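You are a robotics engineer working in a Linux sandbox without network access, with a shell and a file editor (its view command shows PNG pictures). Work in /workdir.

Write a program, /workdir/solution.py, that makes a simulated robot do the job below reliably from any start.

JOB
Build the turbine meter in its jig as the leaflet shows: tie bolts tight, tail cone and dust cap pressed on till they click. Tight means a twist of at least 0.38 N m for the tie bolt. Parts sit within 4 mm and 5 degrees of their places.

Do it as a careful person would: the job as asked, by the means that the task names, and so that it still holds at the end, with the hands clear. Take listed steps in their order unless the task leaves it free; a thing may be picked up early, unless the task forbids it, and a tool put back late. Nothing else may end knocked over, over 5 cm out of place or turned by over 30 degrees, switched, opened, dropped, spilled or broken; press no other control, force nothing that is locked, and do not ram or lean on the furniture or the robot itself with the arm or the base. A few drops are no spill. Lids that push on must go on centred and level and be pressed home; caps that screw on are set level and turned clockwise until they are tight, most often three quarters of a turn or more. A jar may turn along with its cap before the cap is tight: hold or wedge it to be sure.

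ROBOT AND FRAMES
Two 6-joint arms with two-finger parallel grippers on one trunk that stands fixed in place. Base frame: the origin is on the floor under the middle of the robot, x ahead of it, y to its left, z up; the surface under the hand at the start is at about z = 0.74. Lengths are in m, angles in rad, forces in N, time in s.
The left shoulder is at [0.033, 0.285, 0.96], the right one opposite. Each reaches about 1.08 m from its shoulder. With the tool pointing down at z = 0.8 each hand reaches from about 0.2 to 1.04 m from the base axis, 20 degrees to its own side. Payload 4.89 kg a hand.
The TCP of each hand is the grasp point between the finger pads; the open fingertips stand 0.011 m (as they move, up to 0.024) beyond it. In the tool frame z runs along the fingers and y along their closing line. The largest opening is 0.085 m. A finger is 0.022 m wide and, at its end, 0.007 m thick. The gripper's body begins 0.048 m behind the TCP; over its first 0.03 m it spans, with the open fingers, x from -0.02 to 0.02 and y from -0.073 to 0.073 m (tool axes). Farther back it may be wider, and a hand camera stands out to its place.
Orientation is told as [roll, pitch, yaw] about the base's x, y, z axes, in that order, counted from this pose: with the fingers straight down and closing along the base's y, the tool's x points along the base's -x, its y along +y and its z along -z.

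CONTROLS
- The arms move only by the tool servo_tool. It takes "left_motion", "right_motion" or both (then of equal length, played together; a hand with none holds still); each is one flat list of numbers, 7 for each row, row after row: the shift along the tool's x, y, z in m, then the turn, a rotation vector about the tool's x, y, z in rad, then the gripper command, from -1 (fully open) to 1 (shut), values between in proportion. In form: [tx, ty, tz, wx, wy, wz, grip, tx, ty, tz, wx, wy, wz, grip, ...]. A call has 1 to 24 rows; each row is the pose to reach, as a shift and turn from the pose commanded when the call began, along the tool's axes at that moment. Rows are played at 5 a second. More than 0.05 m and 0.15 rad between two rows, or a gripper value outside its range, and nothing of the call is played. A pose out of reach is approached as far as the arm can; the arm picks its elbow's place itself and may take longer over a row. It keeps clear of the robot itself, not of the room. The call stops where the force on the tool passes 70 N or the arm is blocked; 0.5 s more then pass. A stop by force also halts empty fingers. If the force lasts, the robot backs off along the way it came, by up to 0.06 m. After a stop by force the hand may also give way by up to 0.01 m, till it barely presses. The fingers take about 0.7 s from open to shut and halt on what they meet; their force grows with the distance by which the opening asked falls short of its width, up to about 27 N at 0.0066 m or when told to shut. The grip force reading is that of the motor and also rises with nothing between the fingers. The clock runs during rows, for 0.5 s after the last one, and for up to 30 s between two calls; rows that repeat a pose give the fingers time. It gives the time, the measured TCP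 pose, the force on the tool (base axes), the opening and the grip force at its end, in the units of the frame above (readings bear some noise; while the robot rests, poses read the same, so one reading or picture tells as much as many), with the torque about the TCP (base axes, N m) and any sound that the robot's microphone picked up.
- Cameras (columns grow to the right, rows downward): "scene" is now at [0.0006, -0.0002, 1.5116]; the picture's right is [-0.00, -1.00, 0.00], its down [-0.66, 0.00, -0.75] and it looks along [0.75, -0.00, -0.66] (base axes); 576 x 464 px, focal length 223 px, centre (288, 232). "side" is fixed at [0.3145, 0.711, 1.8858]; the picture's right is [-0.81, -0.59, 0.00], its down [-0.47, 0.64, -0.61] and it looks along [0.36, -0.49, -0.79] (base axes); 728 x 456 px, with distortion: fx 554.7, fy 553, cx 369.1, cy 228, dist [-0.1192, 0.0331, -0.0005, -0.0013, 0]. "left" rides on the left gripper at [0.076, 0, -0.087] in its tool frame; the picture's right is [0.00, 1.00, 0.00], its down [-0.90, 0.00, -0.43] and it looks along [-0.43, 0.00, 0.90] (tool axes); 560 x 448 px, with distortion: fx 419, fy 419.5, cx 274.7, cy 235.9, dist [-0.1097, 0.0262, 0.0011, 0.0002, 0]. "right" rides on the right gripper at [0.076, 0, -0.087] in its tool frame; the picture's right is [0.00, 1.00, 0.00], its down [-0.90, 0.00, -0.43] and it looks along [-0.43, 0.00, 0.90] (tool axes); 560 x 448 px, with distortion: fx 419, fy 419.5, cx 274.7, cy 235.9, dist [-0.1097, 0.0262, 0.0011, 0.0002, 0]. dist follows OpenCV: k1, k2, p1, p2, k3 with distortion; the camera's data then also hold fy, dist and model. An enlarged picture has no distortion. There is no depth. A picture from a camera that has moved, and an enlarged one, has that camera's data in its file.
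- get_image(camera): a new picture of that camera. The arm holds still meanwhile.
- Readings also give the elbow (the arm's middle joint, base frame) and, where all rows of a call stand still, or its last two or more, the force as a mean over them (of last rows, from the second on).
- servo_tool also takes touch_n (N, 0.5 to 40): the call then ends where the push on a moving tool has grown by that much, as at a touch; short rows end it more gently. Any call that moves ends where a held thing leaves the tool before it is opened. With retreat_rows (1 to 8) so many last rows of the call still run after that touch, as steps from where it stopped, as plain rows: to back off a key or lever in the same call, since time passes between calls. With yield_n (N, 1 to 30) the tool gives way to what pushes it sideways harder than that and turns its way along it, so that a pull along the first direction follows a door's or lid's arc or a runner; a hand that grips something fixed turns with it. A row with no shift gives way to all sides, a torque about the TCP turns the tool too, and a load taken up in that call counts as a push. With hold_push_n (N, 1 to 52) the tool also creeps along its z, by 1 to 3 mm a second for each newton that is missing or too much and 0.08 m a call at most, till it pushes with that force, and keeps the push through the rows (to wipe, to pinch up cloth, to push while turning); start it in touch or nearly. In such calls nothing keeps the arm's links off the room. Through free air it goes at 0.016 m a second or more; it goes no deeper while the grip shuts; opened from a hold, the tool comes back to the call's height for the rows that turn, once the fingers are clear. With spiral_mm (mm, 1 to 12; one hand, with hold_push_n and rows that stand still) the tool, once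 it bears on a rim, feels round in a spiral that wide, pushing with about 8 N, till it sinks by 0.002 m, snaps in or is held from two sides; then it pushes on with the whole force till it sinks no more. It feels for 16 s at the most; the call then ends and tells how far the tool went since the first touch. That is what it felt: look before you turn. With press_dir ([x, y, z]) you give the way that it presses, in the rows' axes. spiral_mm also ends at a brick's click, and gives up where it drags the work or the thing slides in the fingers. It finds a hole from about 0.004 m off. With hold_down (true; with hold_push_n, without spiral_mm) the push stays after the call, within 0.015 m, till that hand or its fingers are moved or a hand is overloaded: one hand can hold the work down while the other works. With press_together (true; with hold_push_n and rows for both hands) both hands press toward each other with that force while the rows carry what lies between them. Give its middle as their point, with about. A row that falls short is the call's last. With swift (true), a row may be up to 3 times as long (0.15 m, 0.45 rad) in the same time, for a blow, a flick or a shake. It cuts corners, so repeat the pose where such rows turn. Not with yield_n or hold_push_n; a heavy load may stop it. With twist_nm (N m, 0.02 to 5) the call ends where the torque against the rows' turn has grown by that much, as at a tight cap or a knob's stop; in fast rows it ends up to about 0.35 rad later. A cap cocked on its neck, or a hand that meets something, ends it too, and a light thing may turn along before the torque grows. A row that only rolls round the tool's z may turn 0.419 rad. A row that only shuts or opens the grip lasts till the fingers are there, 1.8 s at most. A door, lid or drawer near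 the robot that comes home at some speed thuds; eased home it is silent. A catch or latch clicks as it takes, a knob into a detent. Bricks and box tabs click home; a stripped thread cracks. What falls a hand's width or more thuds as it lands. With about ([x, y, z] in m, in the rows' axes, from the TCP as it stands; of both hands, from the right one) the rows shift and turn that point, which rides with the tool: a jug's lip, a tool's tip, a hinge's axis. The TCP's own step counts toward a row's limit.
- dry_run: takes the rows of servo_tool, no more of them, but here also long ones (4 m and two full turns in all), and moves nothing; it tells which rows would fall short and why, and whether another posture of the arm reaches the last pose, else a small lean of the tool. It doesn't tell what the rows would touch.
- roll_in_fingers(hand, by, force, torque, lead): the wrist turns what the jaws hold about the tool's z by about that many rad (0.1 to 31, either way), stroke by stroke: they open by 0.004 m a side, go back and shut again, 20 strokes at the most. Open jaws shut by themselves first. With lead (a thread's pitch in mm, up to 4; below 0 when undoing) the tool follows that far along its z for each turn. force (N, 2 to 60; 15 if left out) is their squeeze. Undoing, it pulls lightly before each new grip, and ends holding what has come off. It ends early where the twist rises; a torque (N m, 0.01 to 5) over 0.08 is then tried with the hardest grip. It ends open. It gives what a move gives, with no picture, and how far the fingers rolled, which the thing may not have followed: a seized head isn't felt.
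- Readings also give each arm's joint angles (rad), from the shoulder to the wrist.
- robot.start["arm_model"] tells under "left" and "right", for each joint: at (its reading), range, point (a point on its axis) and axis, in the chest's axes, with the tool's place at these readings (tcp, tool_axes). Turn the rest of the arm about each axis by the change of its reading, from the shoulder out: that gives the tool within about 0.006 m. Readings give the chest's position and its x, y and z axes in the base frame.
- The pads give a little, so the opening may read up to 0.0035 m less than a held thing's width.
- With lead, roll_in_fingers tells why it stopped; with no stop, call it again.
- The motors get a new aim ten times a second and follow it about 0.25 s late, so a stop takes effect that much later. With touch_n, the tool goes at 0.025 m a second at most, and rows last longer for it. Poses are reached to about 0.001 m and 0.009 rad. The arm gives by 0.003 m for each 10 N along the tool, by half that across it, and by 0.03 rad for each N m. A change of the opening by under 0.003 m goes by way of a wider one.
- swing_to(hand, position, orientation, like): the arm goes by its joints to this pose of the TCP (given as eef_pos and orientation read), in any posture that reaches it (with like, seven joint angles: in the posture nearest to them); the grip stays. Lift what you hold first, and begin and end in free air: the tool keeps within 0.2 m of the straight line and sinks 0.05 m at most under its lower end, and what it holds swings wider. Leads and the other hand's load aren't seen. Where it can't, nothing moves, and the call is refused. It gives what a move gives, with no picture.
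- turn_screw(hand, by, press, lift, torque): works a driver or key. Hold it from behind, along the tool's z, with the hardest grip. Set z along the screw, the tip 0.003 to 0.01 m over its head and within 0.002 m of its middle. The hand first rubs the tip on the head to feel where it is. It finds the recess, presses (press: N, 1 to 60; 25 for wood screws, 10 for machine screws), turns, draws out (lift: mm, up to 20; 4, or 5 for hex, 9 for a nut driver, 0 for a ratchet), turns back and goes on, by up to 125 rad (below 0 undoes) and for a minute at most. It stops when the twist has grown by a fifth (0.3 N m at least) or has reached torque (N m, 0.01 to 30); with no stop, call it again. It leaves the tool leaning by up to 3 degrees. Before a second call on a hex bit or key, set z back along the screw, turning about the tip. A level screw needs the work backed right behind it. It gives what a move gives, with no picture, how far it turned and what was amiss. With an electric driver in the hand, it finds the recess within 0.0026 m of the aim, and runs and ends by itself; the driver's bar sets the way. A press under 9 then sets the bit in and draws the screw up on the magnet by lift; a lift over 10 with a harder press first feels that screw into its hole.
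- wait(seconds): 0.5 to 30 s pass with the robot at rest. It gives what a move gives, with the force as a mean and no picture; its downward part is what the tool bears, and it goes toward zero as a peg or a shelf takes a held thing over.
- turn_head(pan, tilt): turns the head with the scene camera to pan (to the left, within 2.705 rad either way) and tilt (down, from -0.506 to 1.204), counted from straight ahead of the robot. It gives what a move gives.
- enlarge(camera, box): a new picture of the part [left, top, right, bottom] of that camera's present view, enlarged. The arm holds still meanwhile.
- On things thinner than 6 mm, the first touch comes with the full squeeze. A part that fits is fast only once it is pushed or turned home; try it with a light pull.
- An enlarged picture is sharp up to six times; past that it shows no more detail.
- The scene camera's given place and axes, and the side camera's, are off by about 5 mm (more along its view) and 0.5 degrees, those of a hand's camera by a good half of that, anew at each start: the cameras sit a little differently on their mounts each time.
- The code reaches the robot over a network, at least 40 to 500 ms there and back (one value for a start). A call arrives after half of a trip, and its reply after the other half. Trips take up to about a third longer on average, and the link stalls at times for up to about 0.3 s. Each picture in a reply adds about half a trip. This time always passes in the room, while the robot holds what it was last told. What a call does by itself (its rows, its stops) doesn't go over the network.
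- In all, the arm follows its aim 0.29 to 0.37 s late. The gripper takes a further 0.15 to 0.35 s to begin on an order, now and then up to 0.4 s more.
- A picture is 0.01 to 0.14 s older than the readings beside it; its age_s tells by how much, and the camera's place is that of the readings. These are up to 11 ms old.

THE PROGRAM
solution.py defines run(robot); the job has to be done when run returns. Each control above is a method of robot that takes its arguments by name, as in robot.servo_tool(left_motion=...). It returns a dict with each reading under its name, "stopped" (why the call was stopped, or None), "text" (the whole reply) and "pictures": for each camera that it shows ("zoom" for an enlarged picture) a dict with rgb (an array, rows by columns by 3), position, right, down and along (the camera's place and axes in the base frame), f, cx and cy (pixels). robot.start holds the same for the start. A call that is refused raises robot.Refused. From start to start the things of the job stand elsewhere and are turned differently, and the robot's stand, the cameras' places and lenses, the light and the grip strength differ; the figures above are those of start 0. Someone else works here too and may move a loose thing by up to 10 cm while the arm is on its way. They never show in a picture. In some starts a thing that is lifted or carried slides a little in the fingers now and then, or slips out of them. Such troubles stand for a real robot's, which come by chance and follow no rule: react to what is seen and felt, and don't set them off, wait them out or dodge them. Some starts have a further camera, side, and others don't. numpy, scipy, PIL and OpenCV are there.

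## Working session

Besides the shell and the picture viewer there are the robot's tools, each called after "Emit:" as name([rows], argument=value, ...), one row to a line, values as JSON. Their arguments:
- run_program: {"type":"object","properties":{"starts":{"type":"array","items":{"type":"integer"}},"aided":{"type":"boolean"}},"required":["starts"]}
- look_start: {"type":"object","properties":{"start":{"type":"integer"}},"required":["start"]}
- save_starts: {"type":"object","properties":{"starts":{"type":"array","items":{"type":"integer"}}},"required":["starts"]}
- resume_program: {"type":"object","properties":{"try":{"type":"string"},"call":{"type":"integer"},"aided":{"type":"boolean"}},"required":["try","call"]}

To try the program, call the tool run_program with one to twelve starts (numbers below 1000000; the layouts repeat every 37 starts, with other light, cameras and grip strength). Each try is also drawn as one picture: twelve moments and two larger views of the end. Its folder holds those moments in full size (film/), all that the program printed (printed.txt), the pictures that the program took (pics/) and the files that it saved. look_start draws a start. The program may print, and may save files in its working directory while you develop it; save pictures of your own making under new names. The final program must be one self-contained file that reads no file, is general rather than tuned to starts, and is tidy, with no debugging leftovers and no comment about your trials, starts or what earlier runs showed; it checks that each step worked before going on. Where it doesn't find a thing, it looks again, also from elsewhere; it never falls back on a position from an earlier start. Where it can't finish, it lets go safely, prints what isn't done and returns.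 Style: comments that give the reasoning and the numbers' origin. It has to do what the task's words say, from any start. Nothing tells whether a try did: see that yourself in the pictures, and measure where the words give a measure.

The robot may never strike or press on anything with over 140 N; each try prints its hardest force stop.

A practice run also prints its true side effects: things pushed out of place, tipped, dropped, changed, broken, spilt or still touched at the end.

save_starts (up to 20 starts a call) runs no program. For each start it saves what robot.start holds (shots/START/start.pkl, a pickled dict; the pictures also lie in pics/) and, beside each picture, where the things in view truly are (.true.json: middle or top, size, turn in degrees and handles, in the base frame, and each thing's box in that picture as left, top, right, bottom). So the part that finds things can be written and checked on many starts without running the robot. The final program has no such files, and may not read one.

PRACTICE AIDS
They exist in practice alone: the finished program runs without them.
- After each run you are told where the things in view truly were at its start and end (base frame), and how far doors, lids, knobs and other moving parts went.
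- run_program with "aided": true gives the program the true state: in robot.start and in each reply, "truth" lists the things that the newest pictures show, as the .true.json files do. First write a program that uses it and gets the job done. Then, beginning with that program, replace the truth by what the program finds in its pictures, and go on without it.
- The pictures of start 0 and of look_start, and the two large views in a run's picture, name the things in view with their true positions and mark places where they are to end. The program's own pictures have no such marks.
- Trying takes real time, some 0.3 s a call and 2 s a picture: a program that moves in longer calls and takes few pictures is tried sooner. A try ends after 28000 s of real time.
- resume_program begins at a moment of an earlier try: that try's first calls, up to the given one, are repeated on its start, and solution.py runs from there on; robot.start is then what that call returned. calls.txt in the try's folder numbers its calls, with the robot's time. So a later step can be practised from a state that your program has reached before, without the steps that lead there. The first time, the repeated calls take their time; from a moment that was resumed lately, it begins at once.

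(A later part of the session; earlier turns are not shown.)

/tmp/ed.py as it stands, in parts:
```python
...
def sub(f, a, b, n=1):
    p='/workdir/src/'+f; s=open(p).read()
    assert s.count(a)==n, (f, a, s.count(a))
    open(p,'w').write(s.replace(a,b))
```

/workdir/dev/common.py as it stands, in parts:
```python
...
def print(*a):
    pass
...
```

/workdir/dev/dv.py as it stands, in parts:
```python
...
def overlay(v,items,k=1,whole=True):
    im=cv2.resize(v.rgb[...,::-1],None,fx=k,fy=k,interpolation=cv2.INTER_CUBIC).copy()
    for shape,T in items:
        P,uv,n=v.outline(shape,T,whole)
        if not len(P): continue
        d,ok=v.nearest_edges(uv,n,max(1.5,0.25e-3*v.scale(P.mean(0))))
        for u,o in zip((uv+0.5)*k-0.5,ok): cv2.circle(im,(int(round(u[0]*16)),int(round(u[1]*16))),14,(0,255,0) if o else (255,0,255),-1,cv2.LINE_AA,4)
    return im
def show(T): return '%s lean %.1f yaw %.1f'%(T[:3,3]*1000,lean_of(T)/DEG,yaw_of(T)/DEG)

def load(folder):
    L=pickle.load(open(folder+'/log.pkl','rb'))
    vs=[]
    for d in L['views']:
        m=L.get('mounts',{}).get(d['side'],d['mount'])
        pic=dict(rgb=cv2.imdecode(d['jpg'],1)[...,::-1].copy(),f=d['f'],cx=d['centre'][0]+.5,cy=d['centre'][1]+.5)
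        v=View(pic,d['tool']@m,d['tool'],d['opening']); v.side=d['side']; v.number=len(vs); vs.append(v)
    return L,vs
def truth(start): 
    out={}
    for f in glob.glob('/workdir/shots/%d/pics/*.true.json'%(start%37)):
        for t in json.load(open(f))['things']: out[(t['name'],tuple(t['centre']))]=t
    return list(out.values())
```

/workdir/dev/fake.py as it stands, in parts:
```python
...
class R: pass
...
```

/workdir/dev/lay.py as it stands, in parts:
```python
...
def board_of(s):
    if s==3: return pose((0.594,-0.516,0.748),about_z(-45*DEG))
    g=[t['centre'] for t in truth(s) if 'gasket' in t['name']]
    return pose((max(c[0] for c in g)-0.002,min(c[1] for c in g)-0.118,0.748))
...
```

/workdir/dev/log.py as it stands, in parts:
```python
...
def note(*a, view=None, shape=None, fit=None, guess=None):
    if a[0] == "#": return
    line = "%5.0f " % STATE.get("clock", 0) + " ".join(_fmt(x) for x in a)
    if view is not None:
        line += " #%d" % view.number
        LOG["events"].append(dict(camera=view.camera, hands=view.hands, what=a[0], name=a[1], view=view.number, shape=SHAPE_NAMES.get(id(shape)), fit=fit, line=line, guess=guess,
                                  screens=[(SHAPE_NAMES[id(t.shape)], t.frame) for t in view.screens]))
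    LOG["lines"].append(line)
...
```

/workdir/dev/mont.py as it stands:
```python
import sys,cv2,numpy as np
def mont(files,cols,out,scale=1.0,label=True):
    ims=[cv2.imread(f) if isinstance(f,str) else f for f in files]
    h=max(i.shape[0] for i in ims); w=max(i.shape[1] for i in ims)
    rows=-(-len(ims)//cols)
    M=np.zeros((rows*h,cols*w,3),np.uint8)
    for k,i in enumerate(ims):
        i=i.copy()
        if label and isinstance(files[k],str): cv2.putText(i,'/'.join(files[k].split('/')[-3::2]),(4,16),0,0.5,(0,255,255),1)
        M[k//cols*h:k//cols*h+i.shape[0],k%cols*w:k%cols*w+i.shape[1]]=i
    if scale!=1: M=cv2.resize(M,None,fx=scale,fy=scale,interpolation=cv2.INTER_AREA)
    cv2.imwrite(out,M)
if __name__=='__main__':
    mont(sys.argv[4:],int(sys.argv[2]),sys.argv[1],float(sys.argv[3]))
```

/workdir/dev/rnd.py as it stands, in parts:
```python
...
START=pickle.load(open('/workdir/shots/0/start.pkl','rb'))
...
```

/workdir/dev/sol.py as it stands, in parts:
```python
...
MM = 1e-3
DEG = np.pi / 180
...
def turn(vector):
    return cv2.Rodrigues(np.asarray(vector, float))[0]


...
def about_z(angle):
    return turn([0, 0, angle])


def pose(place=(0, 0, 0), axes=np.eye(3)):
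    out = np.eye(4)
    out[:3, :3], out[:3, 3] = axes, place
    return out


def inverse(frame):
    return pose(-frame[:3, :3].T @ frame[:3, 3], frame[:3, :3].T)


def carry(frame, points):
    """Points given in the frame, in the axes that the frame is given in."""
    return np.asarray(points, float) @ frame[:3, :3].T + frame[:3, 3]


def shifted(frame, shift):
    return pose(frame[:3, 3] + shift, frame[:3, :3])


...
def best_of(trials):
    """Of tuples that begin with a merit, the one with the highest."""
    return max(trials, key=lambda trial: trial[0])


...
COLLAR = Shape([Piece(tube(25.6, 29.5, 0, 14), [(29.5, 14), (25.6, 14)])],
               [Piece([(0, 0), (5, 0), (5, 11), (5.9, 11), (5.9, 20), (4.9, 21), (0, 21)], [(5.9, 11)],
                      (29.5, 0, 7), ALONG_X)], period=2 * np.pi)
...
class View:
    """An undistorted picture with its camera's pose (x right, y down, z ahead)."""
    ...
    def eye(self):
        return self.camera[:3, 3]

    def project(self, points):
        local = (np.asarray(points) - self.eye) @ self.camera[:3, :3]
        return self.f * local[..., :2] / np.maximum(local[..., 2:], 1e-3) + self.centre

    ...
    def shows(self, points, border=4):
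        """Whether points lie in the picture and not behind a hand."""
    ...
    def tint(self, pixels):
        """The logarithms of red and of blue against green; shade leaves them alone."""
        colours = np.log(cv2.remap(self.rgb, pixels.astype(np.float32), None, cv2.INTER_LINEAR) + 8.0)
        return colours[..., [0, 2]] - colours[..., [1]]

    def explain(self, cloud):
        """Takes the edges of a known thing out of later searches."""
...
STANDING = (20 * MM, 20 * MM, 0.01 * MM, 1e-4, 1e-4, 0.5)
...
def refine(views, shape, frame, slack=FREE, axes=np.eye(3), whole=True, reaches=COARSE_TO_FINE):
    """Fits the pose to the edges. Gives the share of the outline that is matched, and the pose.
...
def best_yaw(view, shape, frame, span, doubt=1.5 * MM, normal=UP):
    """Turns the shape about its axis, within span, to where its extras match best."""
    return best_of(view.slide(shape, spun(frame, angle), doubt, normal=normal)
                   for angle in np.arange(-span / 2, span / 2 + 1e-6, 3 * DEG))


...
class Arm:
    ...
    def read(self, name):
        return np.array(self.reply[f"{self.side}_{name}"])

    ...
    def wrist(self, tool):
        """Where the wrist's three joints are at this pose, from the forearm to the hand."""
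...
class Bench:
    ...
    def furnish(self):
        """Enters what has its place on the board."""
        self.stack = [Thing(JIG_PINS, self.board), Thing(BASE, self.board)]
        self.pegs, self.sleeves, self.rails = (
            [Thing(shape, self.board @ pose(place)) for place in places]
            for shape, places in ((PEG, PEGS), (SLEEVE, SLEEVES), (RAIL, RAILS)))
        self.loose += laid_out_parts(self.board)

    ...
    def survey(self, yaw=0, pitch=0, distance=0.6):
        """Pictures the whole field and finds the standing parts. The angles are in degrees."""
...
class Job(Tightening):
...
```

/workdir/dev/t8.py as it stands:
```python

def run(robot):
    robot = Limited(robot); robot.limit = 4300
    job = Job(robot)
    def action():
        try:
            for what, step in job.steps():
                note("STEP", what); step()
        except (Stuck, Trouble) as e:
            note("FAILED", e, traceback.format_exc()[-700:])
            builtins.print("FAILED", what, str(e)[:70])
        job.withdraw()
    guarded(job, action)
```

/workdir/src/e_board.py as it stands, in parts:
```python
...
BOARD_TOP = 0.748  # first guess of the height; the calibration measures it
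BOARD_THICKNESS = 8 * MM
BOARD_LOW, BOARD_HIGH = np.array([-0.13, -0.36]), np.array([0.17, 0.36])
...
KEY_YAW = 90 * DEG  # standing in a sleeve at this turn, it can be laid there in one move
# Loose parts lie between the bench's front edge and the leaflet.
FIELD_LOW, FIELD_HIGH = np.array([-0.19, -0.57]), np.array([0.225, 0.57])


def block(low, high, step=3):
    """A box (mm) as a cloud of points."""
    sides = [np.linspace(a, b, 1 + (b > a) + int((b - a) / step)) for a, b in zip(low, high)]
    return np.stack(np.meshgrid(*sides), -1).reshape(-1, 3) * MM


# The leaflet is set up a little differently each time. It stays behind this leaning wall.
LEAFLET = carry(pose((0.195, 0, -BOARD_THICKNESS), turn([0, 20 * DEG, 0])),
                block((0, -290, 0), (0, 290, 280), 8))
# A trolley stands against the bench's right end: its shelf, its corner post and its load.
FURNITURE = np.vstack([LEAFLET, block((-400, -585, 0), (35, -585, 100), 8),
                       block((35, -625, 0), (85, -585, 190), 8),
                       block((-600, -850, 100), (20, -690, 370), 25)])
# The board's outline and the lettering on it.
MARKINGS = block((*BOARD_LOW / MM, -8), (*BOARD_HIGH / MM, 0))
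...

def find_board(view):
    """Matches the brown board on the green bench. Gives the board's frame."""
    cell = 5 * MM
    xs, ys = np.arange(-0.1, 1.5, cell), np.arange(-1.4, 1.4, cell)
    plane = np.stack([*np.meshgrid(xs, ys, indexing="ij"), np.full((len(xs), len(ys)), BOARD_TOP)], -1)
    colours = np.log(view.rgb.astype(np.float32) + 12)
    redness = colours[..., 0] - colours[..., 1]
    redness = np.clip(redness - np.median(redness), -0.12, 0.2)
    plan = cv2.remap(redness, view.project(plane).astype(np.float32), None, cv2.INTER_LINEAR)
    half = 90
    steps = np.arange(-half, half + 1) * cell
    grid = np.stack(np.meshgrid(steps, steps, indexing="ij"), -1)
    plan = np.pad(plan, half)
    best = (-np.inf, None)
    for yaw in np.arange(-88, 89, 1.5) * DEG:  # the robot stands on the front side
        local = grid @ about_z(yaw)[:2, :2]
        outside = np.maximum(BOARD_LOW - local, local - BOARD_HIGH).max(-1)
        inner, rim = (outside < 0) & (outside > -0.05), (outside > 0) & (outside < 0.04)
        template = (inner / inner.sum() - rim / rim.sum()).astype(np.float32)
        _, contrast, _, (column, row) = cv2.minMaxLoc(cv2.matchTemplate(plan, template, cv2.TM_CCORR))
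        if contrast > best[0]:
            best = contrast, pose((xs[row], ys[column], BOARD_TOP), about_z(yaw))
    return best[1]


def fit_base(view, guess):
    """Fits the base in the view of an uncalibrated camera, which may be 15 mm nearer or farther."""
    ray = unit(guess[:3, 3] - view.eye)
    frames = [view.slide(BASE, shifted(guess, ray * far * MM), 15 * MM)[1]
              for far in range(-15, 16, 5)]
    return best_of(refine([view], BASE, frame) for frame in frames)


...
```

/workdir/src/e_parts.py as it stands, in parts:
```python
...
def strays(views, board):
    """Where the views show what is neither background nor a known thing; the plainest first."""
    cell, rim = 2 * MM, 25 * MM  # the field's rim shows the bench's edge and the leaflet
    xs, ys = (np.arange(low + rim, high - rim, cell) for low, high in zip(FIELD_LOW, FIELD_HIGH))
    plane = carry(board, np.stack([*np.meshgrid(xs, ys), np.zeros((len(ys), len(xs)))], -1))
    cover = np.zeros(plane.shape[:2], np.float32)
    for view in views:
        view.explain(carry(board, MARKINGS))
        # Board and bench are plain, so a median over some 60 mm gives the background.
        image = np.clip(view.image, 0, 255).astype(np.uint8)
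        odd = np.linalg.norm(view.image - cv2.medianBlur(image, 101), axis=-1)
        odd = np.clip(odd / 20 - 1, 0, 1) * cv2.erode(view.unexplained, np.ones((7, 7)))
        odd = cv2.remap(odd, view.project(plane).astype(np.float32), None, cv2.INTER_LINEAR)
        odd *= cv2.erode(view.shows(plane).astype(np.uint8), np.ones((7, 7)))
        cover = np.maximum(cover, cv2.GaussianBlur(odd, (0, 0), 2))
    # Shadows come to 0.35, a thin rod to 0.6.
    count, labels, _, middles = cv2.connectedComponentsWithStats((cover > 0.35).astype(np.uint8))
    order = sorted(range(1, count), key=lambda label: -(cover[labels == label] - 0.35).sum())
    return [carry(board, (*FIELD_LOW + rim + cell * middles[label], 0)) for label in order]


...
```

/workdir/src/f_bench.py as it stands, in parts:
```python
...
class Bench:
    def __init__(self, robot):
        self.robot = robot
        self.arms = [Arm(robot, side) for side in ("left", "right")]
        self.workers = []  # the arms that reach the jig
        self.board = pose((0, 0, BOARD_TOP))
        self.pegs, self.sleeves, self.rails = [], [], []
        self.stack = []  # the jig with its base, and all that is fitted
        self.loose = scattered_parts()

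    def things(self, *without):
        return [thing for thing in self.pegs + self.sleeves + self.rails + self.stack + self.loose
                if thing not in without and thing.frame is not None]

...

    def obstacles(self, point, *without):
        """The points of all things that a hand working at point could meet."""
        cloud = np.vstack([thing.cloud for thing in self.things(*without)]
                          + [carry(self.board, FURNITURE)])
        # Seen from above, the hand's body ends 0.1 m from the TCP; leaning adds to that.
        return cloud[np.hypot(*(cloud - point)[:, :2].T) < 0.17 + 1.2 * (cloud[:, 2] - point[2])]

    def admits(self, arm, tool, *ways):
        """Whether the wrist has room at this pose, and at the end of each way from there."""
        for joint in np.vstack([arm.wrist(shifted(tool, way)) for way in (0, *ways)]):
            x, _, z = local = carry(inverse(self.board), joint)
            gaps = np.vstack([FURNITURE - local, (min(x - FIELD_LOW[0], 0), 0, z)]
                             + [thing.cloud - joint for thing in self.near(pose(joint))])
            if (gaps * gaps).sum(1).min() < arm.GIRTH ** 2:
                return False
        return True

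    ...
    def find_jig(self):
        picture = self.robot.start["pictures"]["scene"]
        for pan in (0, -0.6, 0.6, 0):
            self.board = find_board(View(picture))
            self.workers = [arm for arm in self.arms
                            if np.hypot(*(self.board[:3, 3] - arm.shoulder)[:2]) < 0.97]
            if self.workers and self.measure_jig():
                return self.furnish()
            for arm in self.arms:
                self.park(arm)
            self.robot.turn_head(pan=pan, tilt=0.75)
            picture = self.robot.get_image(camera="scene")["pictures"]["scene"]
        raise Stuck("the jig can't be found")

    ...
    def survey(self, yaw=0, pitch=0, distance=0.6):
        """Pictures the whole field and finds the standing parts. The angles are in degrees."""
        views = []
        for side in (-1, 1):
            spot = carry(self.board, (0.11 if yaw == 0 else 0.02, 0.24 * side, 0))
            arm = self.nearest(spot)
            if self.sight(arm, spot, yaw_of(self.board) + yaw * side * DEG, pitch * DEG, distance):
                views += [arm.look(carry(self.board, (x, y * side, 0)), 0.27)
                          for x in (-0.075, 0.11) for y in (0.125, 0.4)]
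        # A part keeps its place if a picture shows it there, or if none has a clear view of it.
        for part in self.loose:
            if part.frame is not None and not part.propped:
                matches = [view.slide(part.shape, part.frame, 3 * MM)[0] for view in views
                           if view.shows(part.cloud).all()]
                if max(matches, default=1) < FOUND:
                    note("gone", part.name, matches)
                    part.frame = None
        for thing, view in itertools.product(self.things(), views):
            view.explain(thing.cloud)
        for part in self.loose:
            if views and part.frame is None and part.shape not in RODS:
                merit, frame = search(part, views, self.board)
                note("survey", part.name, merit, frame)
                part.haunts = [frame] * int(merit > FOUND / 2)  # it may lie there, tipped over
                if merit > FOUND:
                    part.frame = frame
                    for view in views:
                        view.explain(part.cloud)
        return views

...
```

View /workdir/pics/m.png

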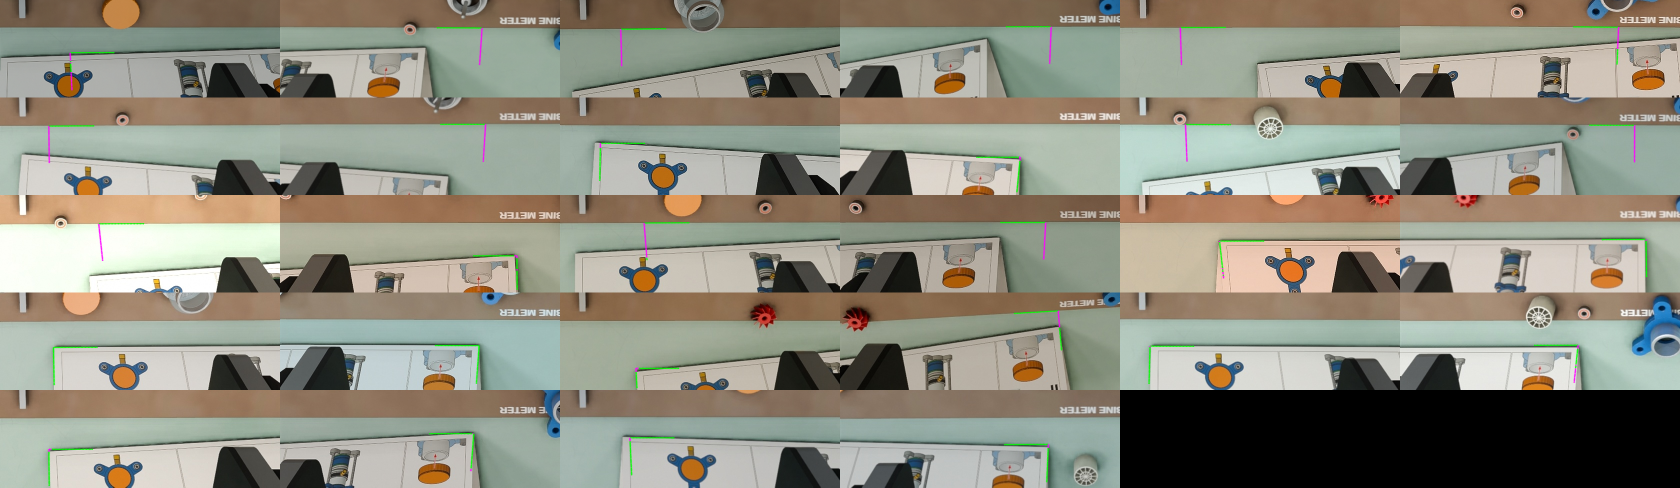

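```bash
cd /workdir; cp -r src dev/src_023; cat /tmp/ed.py; cd /tmp; python3 - <<'E'
from ed import sub
sub('e_board.py','''# Loose parts lie between the bench's front edge and the leaflet.
FIELD_LOW, FIELD_HIGH = np.array([-0.19, -0.57]), np.array([0.225, 0.57])
''','''# Loose parts are looked for from the bench's front edge to where the arms' reach ends.
FIELD_LOW, FIELD_HIGH = np.array([-0.19, -0.57]), np.array([0.285, 0.57])
''')
sub('e_board.py','''# The leaflet is set up a little differently each time. It stays behind this leaning wall.
LEAFLET = carry(pose((0.195, 0, -BOARD_THICKNESS), turn([0, 20 * DEG, 0])),
                block((0, -290, 0), (0, 290, 280), 8))
# A trolley stands against the bench's right end: its shelf, its corner post and its load.
FURNITURE = np.vstack([LEAFLET, block((-400, -585, 0), (35, -585, 100), 8),
                       block((35, -625, 0), (85, -585, 190), 8),
                       block((-600, -850, 100), (20, -690, 370), 25)])
''','''# The leaflet: a leaning A3 sheet with 5 mm to spare, counted from the middle of its foot.
LEAFLET = carry(pose((-5 * MM, 0, 0), turn([0, 20 * DEG, 0])), block((0, -215, 0), (0, 215, 300), 6))
# A trolley stands against the bench's right end: its shelf, its corner post and its load.
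TROLLEY = np.vstack([block((-400, -585, 0), (35, -585, 100), 8),
                     block((35, -625, 0), (85, -585, 190), 8),
                     block((-600, -850, 100), (20, -690, 370), 25)])
''')
s=open('/workdir/src/e_board.py').read()
a=s.index('def find_board(view):'); b=s.index('def fit_base(')
s=s[:a]+'''def level_grid(low, high, height, cell):
    """Level points, with x from row to row and y from column to column."""
    xs, ys = np.meshgrid(*(np.arange(a, b, cell) for a, b in zip(low, high)), indexing="ij")
    return np.stack([xs, ys, np.full_like(xs, height)], -1)


def match_rectangle(plan, grid, low, high, yaws):
    """The pose on the grid at which the plan is highest inside the rectangle, against outside."""
    half, cell = 90, grid[1, 0, 0] - grid[0, 0, 0]
    around = level_grid([-half] * 2, [half + 1] * 2, 0, 1) * cell
    plan = np.pad(plan.astype(np.float32), half)

    def tried(yaw):
        local = (around @ about_z(yaw))[..., :2]
        outside = np.maximum(low - local, local - high).max(-1) / cell
        inner, rim = (outside < 0) & (outside > -10), (outside > 0) & (outside < 8)
        template = (inner / inner.sum() - rim / rim.sum()).astype(np.float32)
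        _, contrast, _, at = cv2.minMaxLoc(cv2.matchTemplate(plan, template, cv2.TM_CCORR))
        return contrast, pose(grid[at[::-1]], about_z(yaw))

    return best_of(map(tried, yaws))[1]


def find_board(view):
    """Matches the brown board on the green bench. Gives the board's frame."""
    grid = level_grid((-0.1, -1.4), (1.5, 1.4), BOARD_TOP, 5 * MM)
    colours = np.log(view.rgb.astype(np.float32) + 12)
    redness = colours[..., 0] - colours[..., 1]
    redness = np.clip(redness - np.median(redness), -0.12, 0.2)
    plan = cv2.remap(redness, view.project(grid).astype(np.float32), None, cv2.INTER_LINEAR)
    yaws = np.arange(-88, 89, 1.5) * DEG  # the robot stands on the front side
    return match_rectangle(plan, grid, BOARD_LOW, BOARD_HIGH, yaws)


def find_leaflet(views, board):
    """Matches the leaflet's white foot on the green bench behind the board. Gives its frame."""
    grid = level_grid((BOARD_HIGH[0] + 0.01, -0.4), (0.32, 0.4), -BOARD_THICKNESS, 2.5 * MM)
    points, plan = carry(board, grid), np.zeros(grid.shape[:2])
    for view in views:
        seen, redness = view.shows(points), view.tint(view.project(points))[..., 0]
        if seen[0].any():
            # The first row shows bare bench, and white is redder than that by 0.1 or more.
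            plan[seen] = np.clip(redness - np.median(redness[0, seen[0]]), 0, 0.1)[seen] - 0.05
    return board @ match_rectangle(plan, grid, (0, -0.21), (1, 0.21), np.arange(-20, 20, 0.5) * DEG)


'''+s[b:]
open('/workdir/src/e_board.py','w').write(s)
sub('e_parts.py','''    cell, rim = 2 * MM, 25 * MM  # the field's rim shows the bench's edge and the leaflet
    xs, ys = (np.arange(low + rim, high - rim, cell) for low, high in zip(FIELD_LOW, FIELD_HIGH))
    plane = carry(board, np.stack([*np.meshgrid(xs, ys), np.zeros((len(ys), len(xs)))], -1))
''','''    cell, rim = 2 * MM, 25 * MM  # the field's rim shows the bench's edge
    plane = carry(board, level_grid(FIELD_LOW + rim, FIELD_HIGH - rim, 0.0, cell))
''')
sub('e_parts.py','''    return [carry(board, (*FIELD_LOW + rim + cell * middles[label], 0)) for label in order]''',
'''    return [plane[round(middles[label, 1]), round(middles[label, 0])] for label in order]''')
sub('f_bench.py','''        self.pegs, self.sleeves, self.rails = [], [], []
        self.stack''','''        self.pegs, self.sleeves, self.rails = [], [], []
        self.leaflet = None  # its frame
        self.stack''')
sub('f_bench.py','''    def obstacles(self, point, *without):
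        """The points of all things that a hand working at point could meet."""
        cloud = np.vstack([thing.cloud for thing in self.things(*without)]
                          + [carry(self.board, FURNITURE)])
''','''    def furniture(self):
        """Trolley and leaflet as a cloud. Till it is measured, the leaflet gets a wide berth."""
        frames = [self.board @ pose((0.2, y, -BOARD_THICKNESS)) for y in (-0.1, 0.1)]
        frames = frames if self.leaflet is None else [self.leaflet]
        return np.vstack([carry(self.board, TROLLEY)] + [carry(each, LEAFLET) for each in frames])

    def obstacles(self, point, *without):
        """The points of all things that a hand working at point could meet."""
        cloud = np.vstack([thing.cloud for thing in self.things(*without)] + [self.furniture()])
''')
sub('f_bench.py','''        for joint in np.vstack([arm.wrist(shifted(tool, way)) for way in (0, *ways)]):
            x, _, z = local = carry(inverse(self.board), joint)
            gaps = np.vstack([FURNITURE - local, (min(x - FIELD_LOW[0], 0), 0, z)]
''','''        furniture = self.furniture()
        for joint in np.vstack([arm.wrist(shifted(tool, way)) for way in (0, *ways)]):
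            x, _, z = carry(inverse(self.board), joint)
            gaps = np.vstack([furniture - joint, (min(x - FIELD_LOW[0], 0), 0, z)]
''')
sub('f_bench.py','''        for thing, view in itertools.product(self.things(), views):
            view.explain(thing.cloud)
''','''        if self.leaflet is None and views:
            self.leaflet = find_leaflet(views, self.board)
            note("leaflet", inverse(self.board) @ self.leaflet)
        for view in views:
            for cloud in [thing.cloud for thing in self.things()] + [carry(self.leaflet, LEAFLET)]:
                view.explain(cloud)
''')
sub('f_bench.py','''[:2]) < 0.97]''','''[:2]) < 1.05]''')
E
cd /workdir; dev/build.sh dev/log.py dev/common.py dev/t8.py; cd dev; export OMP_NUM_THREADS=1 OPENBLAS_NUM_THREADS=1; cat > lf.py <<'E'
from dv import *
ims=[]
for f in sorted(glob.glob('/workdir/runs/023_*')+glob.glob('/workdir/runs/01[78]_*')):
    try:
        L=pickle.load(open(f+'/log.pkl','rb'))
    except Exception as e: print(f,'no'); continue
    vs=[]
    for d in L['views'][:17]:
        m=L['mounts'][d['side']]; rgb=cv2.imdecode(d['jpg'] if 'jpg' in d else d['png'],1)[...,::-1].copy() if 'rgb' not in d else d['rgb']
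        vs.append(View(dict(rgb=rgb,f=d['f'],cx=d['centre'][0]+.5,cy=d['centre'][1]+.5),d['tool']@m,d['tool'],d['opening']))
    B=L['board']; V=[v for v in vs if v.eye[2]>1.2][:8]
    t0=time.time(); T=find_leaflet(V,B); print(f[-11:],show(inverse(B)@T),'%.1fs'%(time.time()-t0),len(V))
    pickle.dump((B,T),open('leaf%s.pkl'%f.split('start')[1],'wb'))
    g=level_grid((0.15,-0.36),(0.29,0.36),-0.008,0.0015); P=carry(B,g); im=np.zeros(g.shape,np.uint8)
    for v in V: s=v.shows(P); im[s]=cv2.remap(v.rgb,v.project(P).astype(np.float32),None,1)[s]
    im=im[...,::-1].copy(); c=(carry(inverse(B)@T,[(0.05,-.215,0),(-.005,-.215,0),(-.005,.215,0),(0.05,.215,0)])[:,:2]-(0.15,-0.36))/0.0015
    cv2.polylines(im,[np.round(c[:,::-1]).astype(np.int32)],False,(0,0,255)); cv2.putText(im,f[-2:],(2,14),0,.5,(0,255,255)); ims.append(im)
mont(ims,3,'/workdir/pics/m.png',1)
E
python3 lf.py
```

```text
import sys
def sub(f, a, b, n=1):
    p='/workdir/src/'+f; s=open(p).read()
    assert s.count(a)==n, (f, a, s.count(a))
    open(p,'w').write(s.replace(a,b))
/workdir/runs/017_start0 no
/workdir/runs/017_start1 no
017_start10 [212.5  -7.5  -8. ] lean 0.0 yaw 0.5 0.4s 8
/workdir/runs/017_start11 no
/workdir/runs/017_start2 no
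/workdir/runs/017_start3 no
/workdir/runs/017_start4 no
/workdir/runs/017_start5 no
/workdir/runs/017_start6 no
/workdir/runs/017_start7 no
/017_start8 [245.   0.  -8.] lean 0.0 yaw 10.0 0.4s 8
/workdir/runs/017_start9 no
/workdir/runs/018_start12 no
018_start13 [ 180. -400.   -8.] lean 0.0 yaw -20.0 0.3s 0
018_start14 [ 180. -400.   -8.] lean 0.0 yaw -20.0 0.3s 0
018_start15 [242.5 -20.   -8. ] lean 0.0 yaw -3.5 0.4s 8
/workdir/runs/018_start16 no
018_start17 [217.5 107.5  -8. ] lean 0.0 yaw -3.0 0.4s 8
/workdir/runs/018_start18 no
018_start19 [225.  107.5  -8. ] lean 0.0 yaw -8.5 0.4s 8
/workdir/runs/018_start20 no
/workdir/runs/018_start21 no
/workdir/runs/018_start22 no
018_start23 [ 180. -400.   -8.] lean 0.0 yaw -20.0 0.4s 0
023_start24 [210.  95.  -8.] lean 0.0 yaw 5.5 0.4s 8
023_start25 [237.5 -65.   -8. ] lean 0.0 yaw -5.5 0.4s 8
023_start26 [215. -45.  -8.] lean 0.0 yaw -3.5 0.4s 8
023_start27 [235. -65.  -8.] lean 0.0 yaw 9.5 0.4s 8
023_start28 [242.5  30.   -8. ] lean 0.0 yaw 5.0 0.4s 8
023_start29 [210.  -72.5  -8. ] lean 0.0 yaw 3.5 0.4s 8
023_start30 [200.   42.5  -8. ] lean 0.0 yaw 0.5 0.5s 8
023_start31 [215. -20.  -8.] lean 0.0 yaw 0.5 0.4s 8
023_start32 [230.  10.  -8.] lean 0.0 yaw 7.5 0.4s 8
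023_start33 [215.  -47.5  -8. ] lean 0.0 yaw -0.5 0.4s 8
023_start34 [212.5 -25.   -8. ] lean 0.0 yaw 4.0 0.4s 8
023_start35 [212.5  -7.5  -8. ] lean 0.0 yaw -2.5 0.4s 8
```

View /workdir/pics/m.png

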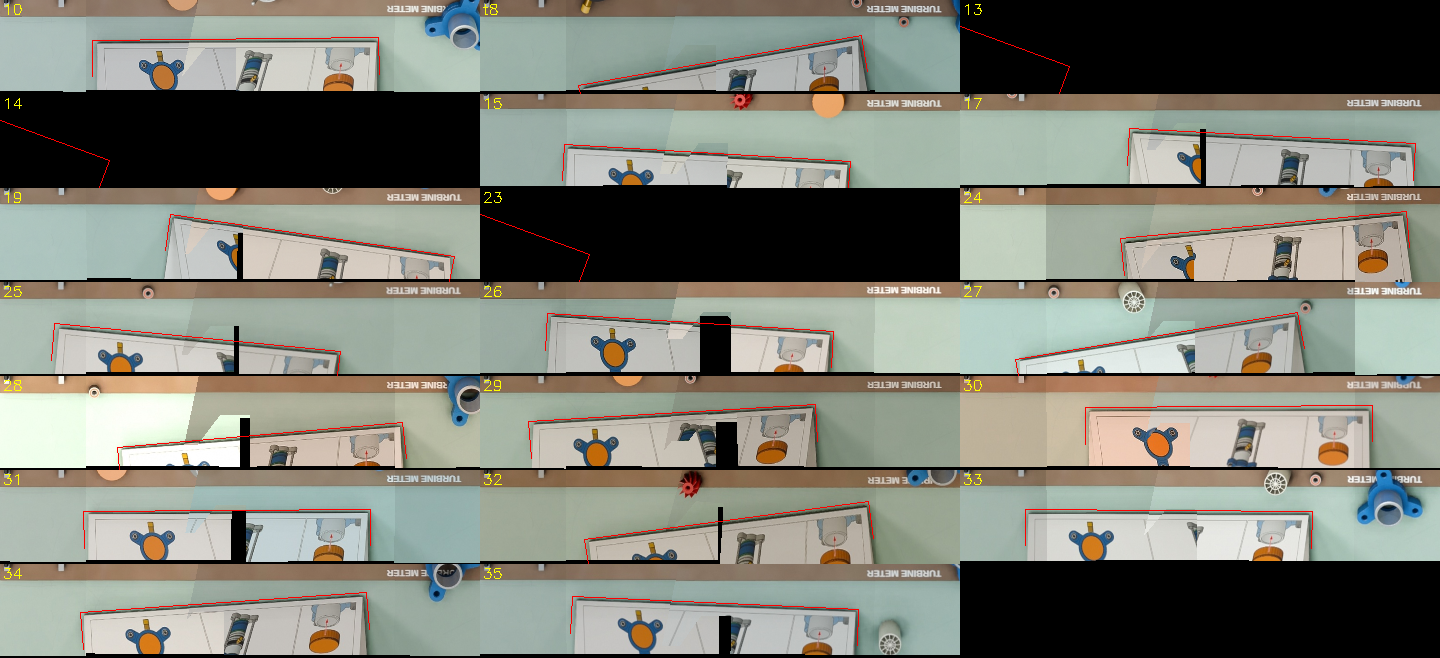

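```bash
cd /workdir/dev; export OMP_NUM_THREADS=1 OPENBLAS_NUM_THREADS=1; cat fake.py | head -40; cat > sv.py <<'E'
"""Replays the first survey of logged runs, and stores the layouts."""
from rnd import *
def surveyed(f):
    L=pickle.load(open(f+'/log.pkl','rb')); vs=[]
    for d in L['views'][:17]:
        m=L['mounts'][d['side']]; rgb=cv2.imdecode(d['jpg'] if 'jpg' in d else d['png'],1)[...,::-1].copy() if 'rgb' not in d else d['rgb']
        vs.append(View(dict(rgb=rgb,f=d['f'],cx=d['centre'][0]+.5,cy=d['centre'][1]+.5),d['tool']@m,d['tool'],d['opening']))
    V=[v for v in vs if v.eye[2]>1.2][:8]
    r=R(); r.start=START; j=Job(r); j.board=L['board']; j.workers=[a for a in j.arms if np.hypot(*(j.board[:3,3]-a.shoulder)[:2])<1.05]; j.furnish()
    j.sight=lambda *a:True
    for a in j.arms: a.look=lambda *a:V.pop(0)
    notes=[]; sol.note=lambda *a,**k:notes.append(a)
    j.survey(); return j,notes
if __name__=='__main__':
    for f in sys.argv[1:]:
        s=int(f.split('start')[1]); t0=time.time(); j,notes=surveyed('/workdir/runs/'+f); out=[]
        for n in notes:
            if n[0]!='survey': continue
            T=[t['centre'] for t in truth(s) if n[1] in t['name']]
            e=min([np.hypot(*(n[3][:2,3]-c[:2])) for c in T],default=0)
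            out.append('%s %.2f%s'%(n[1][-5:],n[2],' ERR%.0f'%(e*1000) if e>0.014 else ''))
        print(s,', '.join(out),'%.0fs'%(time.time()-t0),flush=True)
        pickle.dump((j.board,j.leaflet,[p.frame for p in j.loose]),open('sv%d.pkl'%(s%37),'wb'))
E
sed -i 's/<0.97\]/<1.05]/' rnd.py
(python3 sv.py 023_start{35,24,25,26,27,28} 018_start{15,17,19} 020_start21 > /tmp/a.txt 2>&1 & python3 sv.py 023_start{29,30,31,32,33,34} 017_start{8,10} 020_start14 > /tmp/b.txt 2>&1; wait); cat /tmp/a.txt /tmp/b.txt
python3 - <<'E'
from dv import *
from lay import board_of
for s in range(0,36,3):
    S=pickle.load(open('/workdir/shots/%d/start.pkl'%s,'rb')); print(s,show(inverse(board_of(s))@find_board(View(S['pictures']['scene']))))
E
```

```text
"""Offline: plan all steps from the true layout, to check the planner."""
from dv import *
import sol
sol.note=lambda *a,**k:None
class R: pass
def job_for(s):
    r=R(); r.start=pickle.load(open('/workdir/shots/%d/start.pkl'%s,'rb')); j=Job(r)
    j.board=pickle.load(open('/workdir/runs/008_start%d/log.pkl'%s,'rb'))['board']
    j.workers=[a for a in j.arms if np.hypot(*(j.board[:3,3]-a.shoulder)[:2])<0.97]
    for p,T in zip(j.loose,pickle.load(open('/workdir/dev/layout%d.pkl'%s,'rb'))): p.frame=T
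    j.furnish()
    return j
def tell(part,g):
    if g is None: return part.name[-5:]+' NONE'
    return '%s %s%.0f%s'%(part.name[-4:],g.arm.side[0],np.arcsin(-g.hold[2,0])/DEG,' narrow' if g.opening-part.width<0.01 else '')
if __name__=='__main__':
  for s in map(int,sys.argv[1:]):
    j=job_for(s); out=[]; t0=time.time()
    def deliver(part,seats,host,drop=0.0,slack=EXACT):
        goal=j.goal(part,seats,host,drop,slack); g=j.plan(part,goal)
        out.append(tell(part,g)); part.frame=g.seat if g else seats[0]
    j.deliver=deliver; j.empty_hands=lambda p:None
    def pick(part,goal,stances=None):
        g=j.plan(part,goal,stances); out.append('top '+tell(part,g)); return g
    def screw_down(drive,key,bolt,mark,wanted):
        a,b=j.stroke(drive.arm,drive.hold,pose(carry(bolt.frame,UP*BOLT.height))); out.append('%.0f'%((a-b)/DEG)); return True
    j.pick=pick; j.screw_down=screw_down; j.put=lambda *a:None
    for what,step in j.steps()[2:]: step()
    print(s,'%.0fs'%(time.time()-t0),'|'.join(out),flush=True)
35 lange 0.58, spool 0.62, t cap 0.74, rotor 0.69, using 0.55, rrier 0.52, ollar 0.58, tener 0.36, aring 0.51, aring 0.46,  cone 0.67 12s
24 lange 0.60, spool 0.58, t cap 0.61, rotor 0.64, using 0.51, rrier 0.57, ollar 0.49, tener 0.46, aring 0.53, aring 0.48,  cone 0.70 12s
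25 lange 0.47, spool 0.61, t cap 0.73, rotor 0.64, using 0.55, rrier 0.54, ollar 0.58, tener 0.48, aring 0.46, aring 0.44,  cone 0.74 11s
26 lange 0.58, spool 0.69, t cap 0.70, rotor 0.63, using 0.60, rrier 0.44, ollar 0.59, tener 0.47, aring 0.52, aring 0.45,  cone 0.59 11s
27 lange 0.58, spool 0.63, t cap 0.75, rotor 0.69, using 0.55, rrier 0.51, ollar 0.60, tener 0.41, aring 0.46, aring 0.44,  cone 0.57 12s
28 lange 0.48, spool 0.62, t cap 0.69, rotor 0.66, using 0.43, rrier 0.56, ollar 0.48, tener 0.43, aring 0.48, aring 0.42,  cone 0.67 12s
15 lange 0.53, spool 0.69, t cap 0.72, rotor 0.61, using 0.60, rrier 0.55, ollar 0.60, tener 0.49, aring 0.53, aring 0.46,  cone 0.66 11s
17 lange 0.55, spool 0.62, t cap 0.73, rotor 0.66, using 0.58, rrier 0.52, ollar 0.59, tener 0.47, aring 0.50, aring 0.42,  cone 0.65 11s
19 lange 0.63, spool 0.66, t cap 0.78, rotor 0.64, using 0.62, rrier 0.53, ollar 0.50, tener 0.47, aring 0.51, aring 0.31 ERR444,  cone 0.74 12s
21 lange 0.60, spool 0.70, t cap 0.75, rotor 0.66, using 0.56, rrier 0.51, ollar 0.56, tener 0.46, aring 0.54, aring 0.50,  cone 0.65 12s
29 lange 0.62, spool 0.60, t cap 0.73, rotor 0.67, using 0.59, rrier 0.58, ollar 0.61, tener 0.28 ERR299, aring 0.47, aring 0.44,  cone 0.77 12s
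30 lange 0.59, spool 0.64, t cap 0.68, rotor 0.63, using 0.34, rrier 0.59, ollar 0.55, tener 0.44, aring 0.49, aring 0.47,  cone 0.62 11s
31 lange 0.65, spool 0.68, t cap 0.72, rotor 0.61, using 0.58, rrier 0.48, ollar 0.52, tener 0.43, aring 0.54, aring 0.45,  cone 0.68 11s
32 lange 0.57, spool 0.62, t cap 0.70, rotor 0.55, using 0.58, rrier 0.56, ollar 0.52, tener 0.46, aring 0.55, aring 0.50,  cone 0.72 12s
33 lange 0.44, spool 0.61, t cap 0.71, rotor 0.64, using 0.63, rrier 0.51, ollar 0.58, tener 0.43, aring 0.45, aring 0.44,  cone 0.69 12s
34 lange 0.60, spool 0.59, t cap 0.72, rotor 0.64, using 0.56, rrier 0.53, ollar 0.56, tener 0.50, aring 0.48, aring 0.47,  cone 0.59 13s
8 lange 0.57, spool 0.56, t cap 0.75, rotor 0.50, using 0.59, rrier 0.45, ollar 0.63, tener 0.48, aring 0.48, aring 0.45,  cone 0.57 13s
10 lange 0.41, spool 0.64, t cap 0.69, rotor 0.64, using 0.46, rrier 0.52, ollar 0.60, tener 0.48, aring 0.54, aring 0.52,  cone 0.61 11s
14 lange 0.52, spool 0.65, t cap 0.73, rotor 0.65, using 0.55, rrier 0.52, ollar 0.57, tener 0.43, aring 0.47, aring 0.47,  cone 0.69 13s
0 [ 0. -0.  0.] lean 0.0 yaw 0.5
3 [ 3.54 -9.19  0.  ] lean 0.0 yaw -1.0
6 [0. 5. 0.] lean 0.0 yaw 0.5
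9 [-10.  -5.   0.] lean 0.0 yaw 0.5
12 [ 0. 10.  0.] lean 0.0 yaw 0.5
15 [ 0. 10.  0.] lean 0.0 yaw 0.5
18 [-10. -10.   0.] lean 0.0 yaw 0.5
21 [-15.   5.   0.] lean 0.0 yaw 0.5
24 [-10.  -5.   0.] lean 0.0 yaw 0.5
27 [-15.  -0.   0.] lean 0.0 yaw 0.5
30 [10. -5.  0.] lean 0.0 yaw 2.0
33 [-5.  5.  0.] lean 0.0 yaw 0.5
```

```bash
cd /workdir; grep -n "straightener" runs/023_start29/notes.txt | cut -c1-170 | head -30; grep -n "survey clear\|examine clear" runs/023_start30/notes.txt | cut -c1-170; grep -n "survey bear" runs/018_start19/notes.txt runs/020_start19/notes.txt| cut -c1-170; echo; sed -n 126,175p runs/023_start31/notes.txt | cut -c1-200; grep -h "check pick-up" runs/02*/notes.txt runs/01[678]*/notes.txt | cut -c1-100
```

```text
12:   67 survey flow straightener 0.28 (791.3 -218.7 747.7 l0.0 y-0)
34:  151 STEP fit the flow straightener
35:  167 examine flow straightener 0.10 (792.0 -218.6 747.5 l2.1 y-0) (791.3 -218.7 747.7 l0.0 y-0) #23
36:  167 examine2 flow straightener #24
37:  182 survey flow straightener 0.26 (639.3 49.7 739.7 l0.0 y-0)
38:  196 examine flow straightener 0.87 (641.1 37.3 743.7 l15.8 y119) (639.3 49.7 739.7 l0.0 y-0) #33
39:  196 examine2 flow straightener #34
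40:  196 plan flow straightener right 45.60 [0.10 -0.01] (629.3 36.6 785.5 l15.8 y29) (785.2 4.6 819.2 l0.0 y15)
41:  208 locate flow straightener 0.88 (641.2 37.1 743.7 l15.8 y119) 0.00 #35
44:  221 hold flow straightener 0.81 [0.10 0.18 0.07] [-0.59 0.24 0.07] #36
47:  237 check flow straightener 0.88 [-0.13 -0.27 -0.21] 0.14 -0.00 #37
9:   66 survey clear housing 0.35 (649.4 -302.4 745.4 l10.6 y-0)
106:  447 examine clear housing 0.74 (650.0 -302.6 746.6 l13.7 y-83) (649.4 -302.4 745.4 l10.6 y-0) #46
108:  464 examine clear housing 0.66 (649.9 -302.3 746.6 l13.7 y-83) (650.0 -302.6 746.6 l13.7 y-83) #48
runs/018_start19/notes.txt:13:   62 survey bearing 0.51 (726.2 222.1 747.9 l0.0 y0)
runs/018_start19/notes.txt:14:   62 survey bearing 0.32 (831.3 -217.8 747.9 l0.0 y0)
runs/018_start19/notes.txt:81:  340 survey bearing 0.26 (648.2 185.6 747.9 l0.0 y0)
runs/018_start19/notes.txt:103:  514 survey bearing 0.25 (648.8 185.6 747.9 l0.0 y0)
runs/018_start19/notes.txt:116:  629 survey bearing 0.28 (648.2 187.1 747.9 l0.0 y0)
runs/018_start19/notes.txt:129:  742 survey bearing 0.30 (648.6 186.0 747.9 l0.0 y0)
runs/020_start19/notes.txt:13:   63 survey bearing 0.52 (725.7 222.2 748.2 l0.0 y-0)
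runs/020_start19/notes.txt:14:   63 survey bearing 0.31 (648.2 186.4 740.2 l0.0 y-0)

  482 hold pick-up collar 0.77 [-0.09 -0.03 0.06] [-0.12 -0.40 -0.30] #53
  486 aim [-0.03 0.20 -0.37] None
  496 push 6 [0.17 -0.22 -0.77] [0.00 -0.30 3.70] 
  500 check pick-up collar 0.64 [0.05 -0.40 -0.23] 0.47 -0.83 #54
  500 STEP fit the gasket
  500 plan gasket right 64.00 [0.04 0.12] (837.2 54.7 777.3 l8.0 y30) (834.3 -144.9 888.0 l8.0 y15)
  504 locate gasket 0.99 (837.1 54.9 757.1 l0.2 y-0) 0.00 #55
  509 down [-0.02 0.56 0.40] None
  511 grip 49.90 [-0.20 0.50 2.20] 38.80
  515 TROUBLE the right arm was stopped on its way: stopped in row 8 (right hand): the held thing left the tool
  532 examine gasket 0.07 (807.3 -108.1 791.7 l63.9 y89) (834.2 -100.3 747.8 l0.0 y0) #56
  532 examine2 gasket #57
  550 survey gasket 0.27 (839.2 41.8 747.8 l0.0 y-0)
  562 examine gasket 0.56 (838.0 42.3 756.5 l19.1 y-180) (839.2 41.8 747.8 l0.0 y-0) #66
  562 examine2 gasket #67
  574 examine gasket 0.89 (837.8 42.1 757.7 l22.1 y0) (838.0 42.3 756.5 l19.1 y-180) #68
  574 examine2 gasket #69
  574 plan gasket right 64.00 [0.06 1.02] (838.3 34.6 776.3 l22.1 y75) (834.6 -144.8 887.9 l0.0 y15)
  587 locate gasket 0.94 (837.6 41.7 757.6 l21.4 y1) 0.00 #70
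  592 down [0.75 0.09 0.18] None
  594 grip 49.50 [-0.70 -0.80 -0.20] 38.50
  600 hold gasket 0.93 [-1.07 -0.07 0.47] [0.61 -1.15 0.28] #71
  606 aim [0.63 -0.04 0.17] None
  609 push 6 [0.04 0.14 -0.23] [-0.30 -0.50 6.00] 
  613 check gasket 0.96 [-0.77 0.16 -0.17] 0.13 0.00 #72
  613 STEP fit the outlet flange
  613 plan outlet flange left 54.00 [0.04 -0.98] (928.8 90.7 787.9 l16.0 y-66) (833.7 -144.3 911.9 l16.0 y-30)
  624 locate outlet flange 0.81 (929.0 90.2 747.8 l0.0 y-36) 0.00 #73
  630 down [0.37 0.19 0.09] None
  632 grip 0.00 [0.40 -0.90 0.70] 31.30
  635 TROUBLE the fingers didn't get the outlet flange
  643 examine outlet flange 0.04 (918.7 164.5 777.6 l84.1 y12) (929.0 90.2 747.8 l0.0 y-36) #74
  643 examine2 outlet flange #75
  664 survey outlet flange 0.49 (879.7 154.3 747.8 l0.0 y-24)
  664 plan outlet flange left 54.00 [0.11 -0.83] (878.9 155.5 787.9 l16.0 y-54) (833.7 -144.3 911.9 l16.0 y-30)
  671 locate outlet flange 0.81 (879.5 155.2 747.8 l0.0 y-23) 0.00 #84
  680 down [-0.03 0.27 -0.11] None
  681 grip 39.70 [0.00 0.00 2.90] 38.40
  687 hold outlet flange 0.73 [-0.39 0.13 -0.06] [-0.06 -0.11 -0.22] #85
  692 aim [-0.20 -0.07 -1.04] None
  694 push 6 [-0.24 -0.32 -0.03] [-0.70 0.10 2.70] 
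  698 check outlet flange 0.80 [-0.42 -0.16 0.09] 0.12 -0.13 #86
  698 STEP set a tie bolt
  698 plan tie bolt right 27.00 [0.11 0.12] (883.6 -380.2 903.2 l8.0 y-0) (876.7 -145.7 916.2 l8.2 y15)
  710 locate tie bolt 0.90 (885.3 -380.1 747.8 l0.0 y-0) 0.00 #87
  715 down [0.25 -0.54 -0.83] None
  716 grip 13.50 [-0.40 -0.10 0.50] 38.80
  725 rectify mark 0.65 [-2.14 0.84 0.00] #89
  725 rectify mark 0.81 [0.01 0.20 0.00] #88
  725 hold2 tie bolt #89
  536 check pick-up collar 0.69 [1.06 0.46 -0.32] 0.67 -0.41 #52
  846 check pick-up collar 0.70 [-0.04 0.65 1.40] 0.37 0.63 #69
  685 check pick-up collar 0.70 [-0.39 0.01 -0.82] 0.90 -0.12 #60
  691 check pick-up collar 0.75 [0.66 0.02 -0.85] 0.68 0.42 #73
  596 check pick-up collar 0.81 [-0.30 0.11 -0.41] 0.46 0.14 #53
  745 check pick-up collar 0.80 [0.04 0.00 0.07] 0.30 -0.11 #73
  623 check pick-up collar 0.71 [0.47 0.11 0.29] 0.65 -0.26 #67
  632 check pick-up collar 0.75 [0.00 0.11 -0.78] 0.81 -1.00 #56
  865 check pick-up collar 0.72 [-0.44 0.11 -1.10] 1.49 0.82 #120
  568 check pick-up collar 0.82 [-1.02 -0.15 -0.57] 0.37 0.14 #52
  508 check pick-up collar 0.68 [0.24 -0.21 -0.76] 1.00 -0.20 #51
  562 check pick-up collar 0.77 [0.24 -0.54 -0.51] 0.52 -0.68 #54
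  607 check pick-up collar 0.76 [0.26 0.25 -0.86] 0.79 0.42 #62
  548 check pick-up collar 0.80 [-0.10 -1.23 -0.67] 0.86 0.21 #65
  596 check pick-up collar 0.67 [-0.04 0.39 -0.36] 0.30 -0.54 #63
  568 check pick-up collar 0.81 [0.85 -2.10 -0.08] 0.26 -0.03 #56
  500 check pick-up collar 0.64 [0.05 -0.40 -0.23] 0.47 -0.83 #54
  501 check pick-up collar 0.67 [0.21 1.01 -0.58] 0.69 -0.64 #66
  639 check pick-up collar 0.77 [-0.12 -0.76 -0.31] 0.86 0.22 #56
  517 check pick-up collar 0.74 [1.47 -1.03 -0.79] 1.25 -0.52 #52
  620 check pick-up collar 0.74 [0.64 -0.05 -0.79] 0.80 0.29 #63
  817 check pick-up collar 0.61 [-1.96 -0.19 -0.81] 0.46 -0.39 #62
  631 check pick-up collar 0.78 [-1.70 0.12 -0.52] 0.95 0.25 #53
  591 check pick-up collar 0.67 [0.46 -0.09 -0.79] 0.67 1.93 #54
  552 check pick-up collar 0.79 [-0.03 0.67 0.02] 0.81 0.14 #50
  631 check pick-up collar 0.78 [-1.34 -0.88 0.06] 0.74 0.49 #61
  613 check pick-up collar 0.72 [-0.14 -0.11 -0.37] 0.52 0.57 #61
  692 check pick-up collar 0.77 [1.22 -0.94 -0.78] 0.65 0.04 #59
  770 check pick-up collar 0.69 [0.74 -0.15 -0.73] 0.27 0.02 #78
 1525 check pick-up collar 0.86 [0.00 0.29 0.11] 0.40 0.22 #136
  701 check pick-up collar 0.67 [-0.24 -0.14 1.52] 0.37 -0.33 #65
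  571 check pick-up collar 0.75 [0.04 -1.04 -0.40] 0.66 0.03 #54
  771 check pick-up collar 0.70 [-0.41 0.36 0.30] 0.30 -0.07 #78
  519 check pick-up collar 0.75 [0.56 -0.02 -1.00] 0.83 0.38 #52
  582 check pick-up collar 0.75 [-0.38 -0.55 -0.49] 0.27 0.30 #52
  667 check pick-up collar 0.73 [0.87 -0.42 -0.14] 0.09 -0.01 #53
  593 check pick-up collar 0.80 [0.68 -1.51 -0.25] 0.43 -0.22 #53
  771 check pick-up collar 0.72 [1.34 1.18 -0.91] 0.98 0.27 #98
```

```bash
cd /workdir/dev; export OMP_NUM_THREADS=1 OPENBLAS_NUM_THREADS=1; python3 - <<'E'
from dv import *
L,vs=load('/workdir/runs/023_start31'); B=L['board']; seat=B@pose((0,0,0.08),about_z(np.pi)); ims=[]
for v in vs[54:130]:
    p=carry(seat,[(0.045,0,0.007)])
    if v.shows(p,20).all():
        m,T=best_yaw(v,COLLAR,seat,30*DEG); m,T=refine([v],COLLAR,T,(1*MM,1*MM,*STANDING[2:]))
        print(v.number,'%.0f'%L['views'][v.number]['clock'],'%.2f'%m,show(inverse(seat)@T)); ims.append(overlay(v,[(COLLAR,T)]))
mont(ims[:12],4,'/workdir/pics/m.png',0.6)
E
```

```text
54 500 0.72 [ 0.4   0.05 -0.  ] lean 0.0 yaw -4.3
58 542 0.73 [-0.35 -0.09 -0.  ] lean 0.0 yaw -4.7
62 550 0.73 [ 1.13  0.91 -0.  ] lean 0.0 yaw -4.9
76 656 0.70 [ 0.16  0.04 -0.  ] lean 0.0 yaw -4.7
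80 664 0.71 [ 1.58  0.69 -0.  ] lean 0.0 yaw -5.0
85 687 0.56 [ 0.62 -0.25 -0.  ] lean 0.0 yaw -4.7
86 698 0.44 [ 0.55  0.02 -0.  ] lean 0.0 yaw -4.6
92 761 0.52 [-0.15  0.2  -0.  ] lean 0.0 yaw -5.1
94 783 0.49 [ 1.31  0.04 -0.  ] lean 0.0 yaw -4.3
96 800 0.42 [ 1.3  -0.24 -0.  ] lean 0.0 yaw -4.4
98 822 0.46 [ 1.72 -0.11 -0.  ] lean 0.0 yaw -5.1
```

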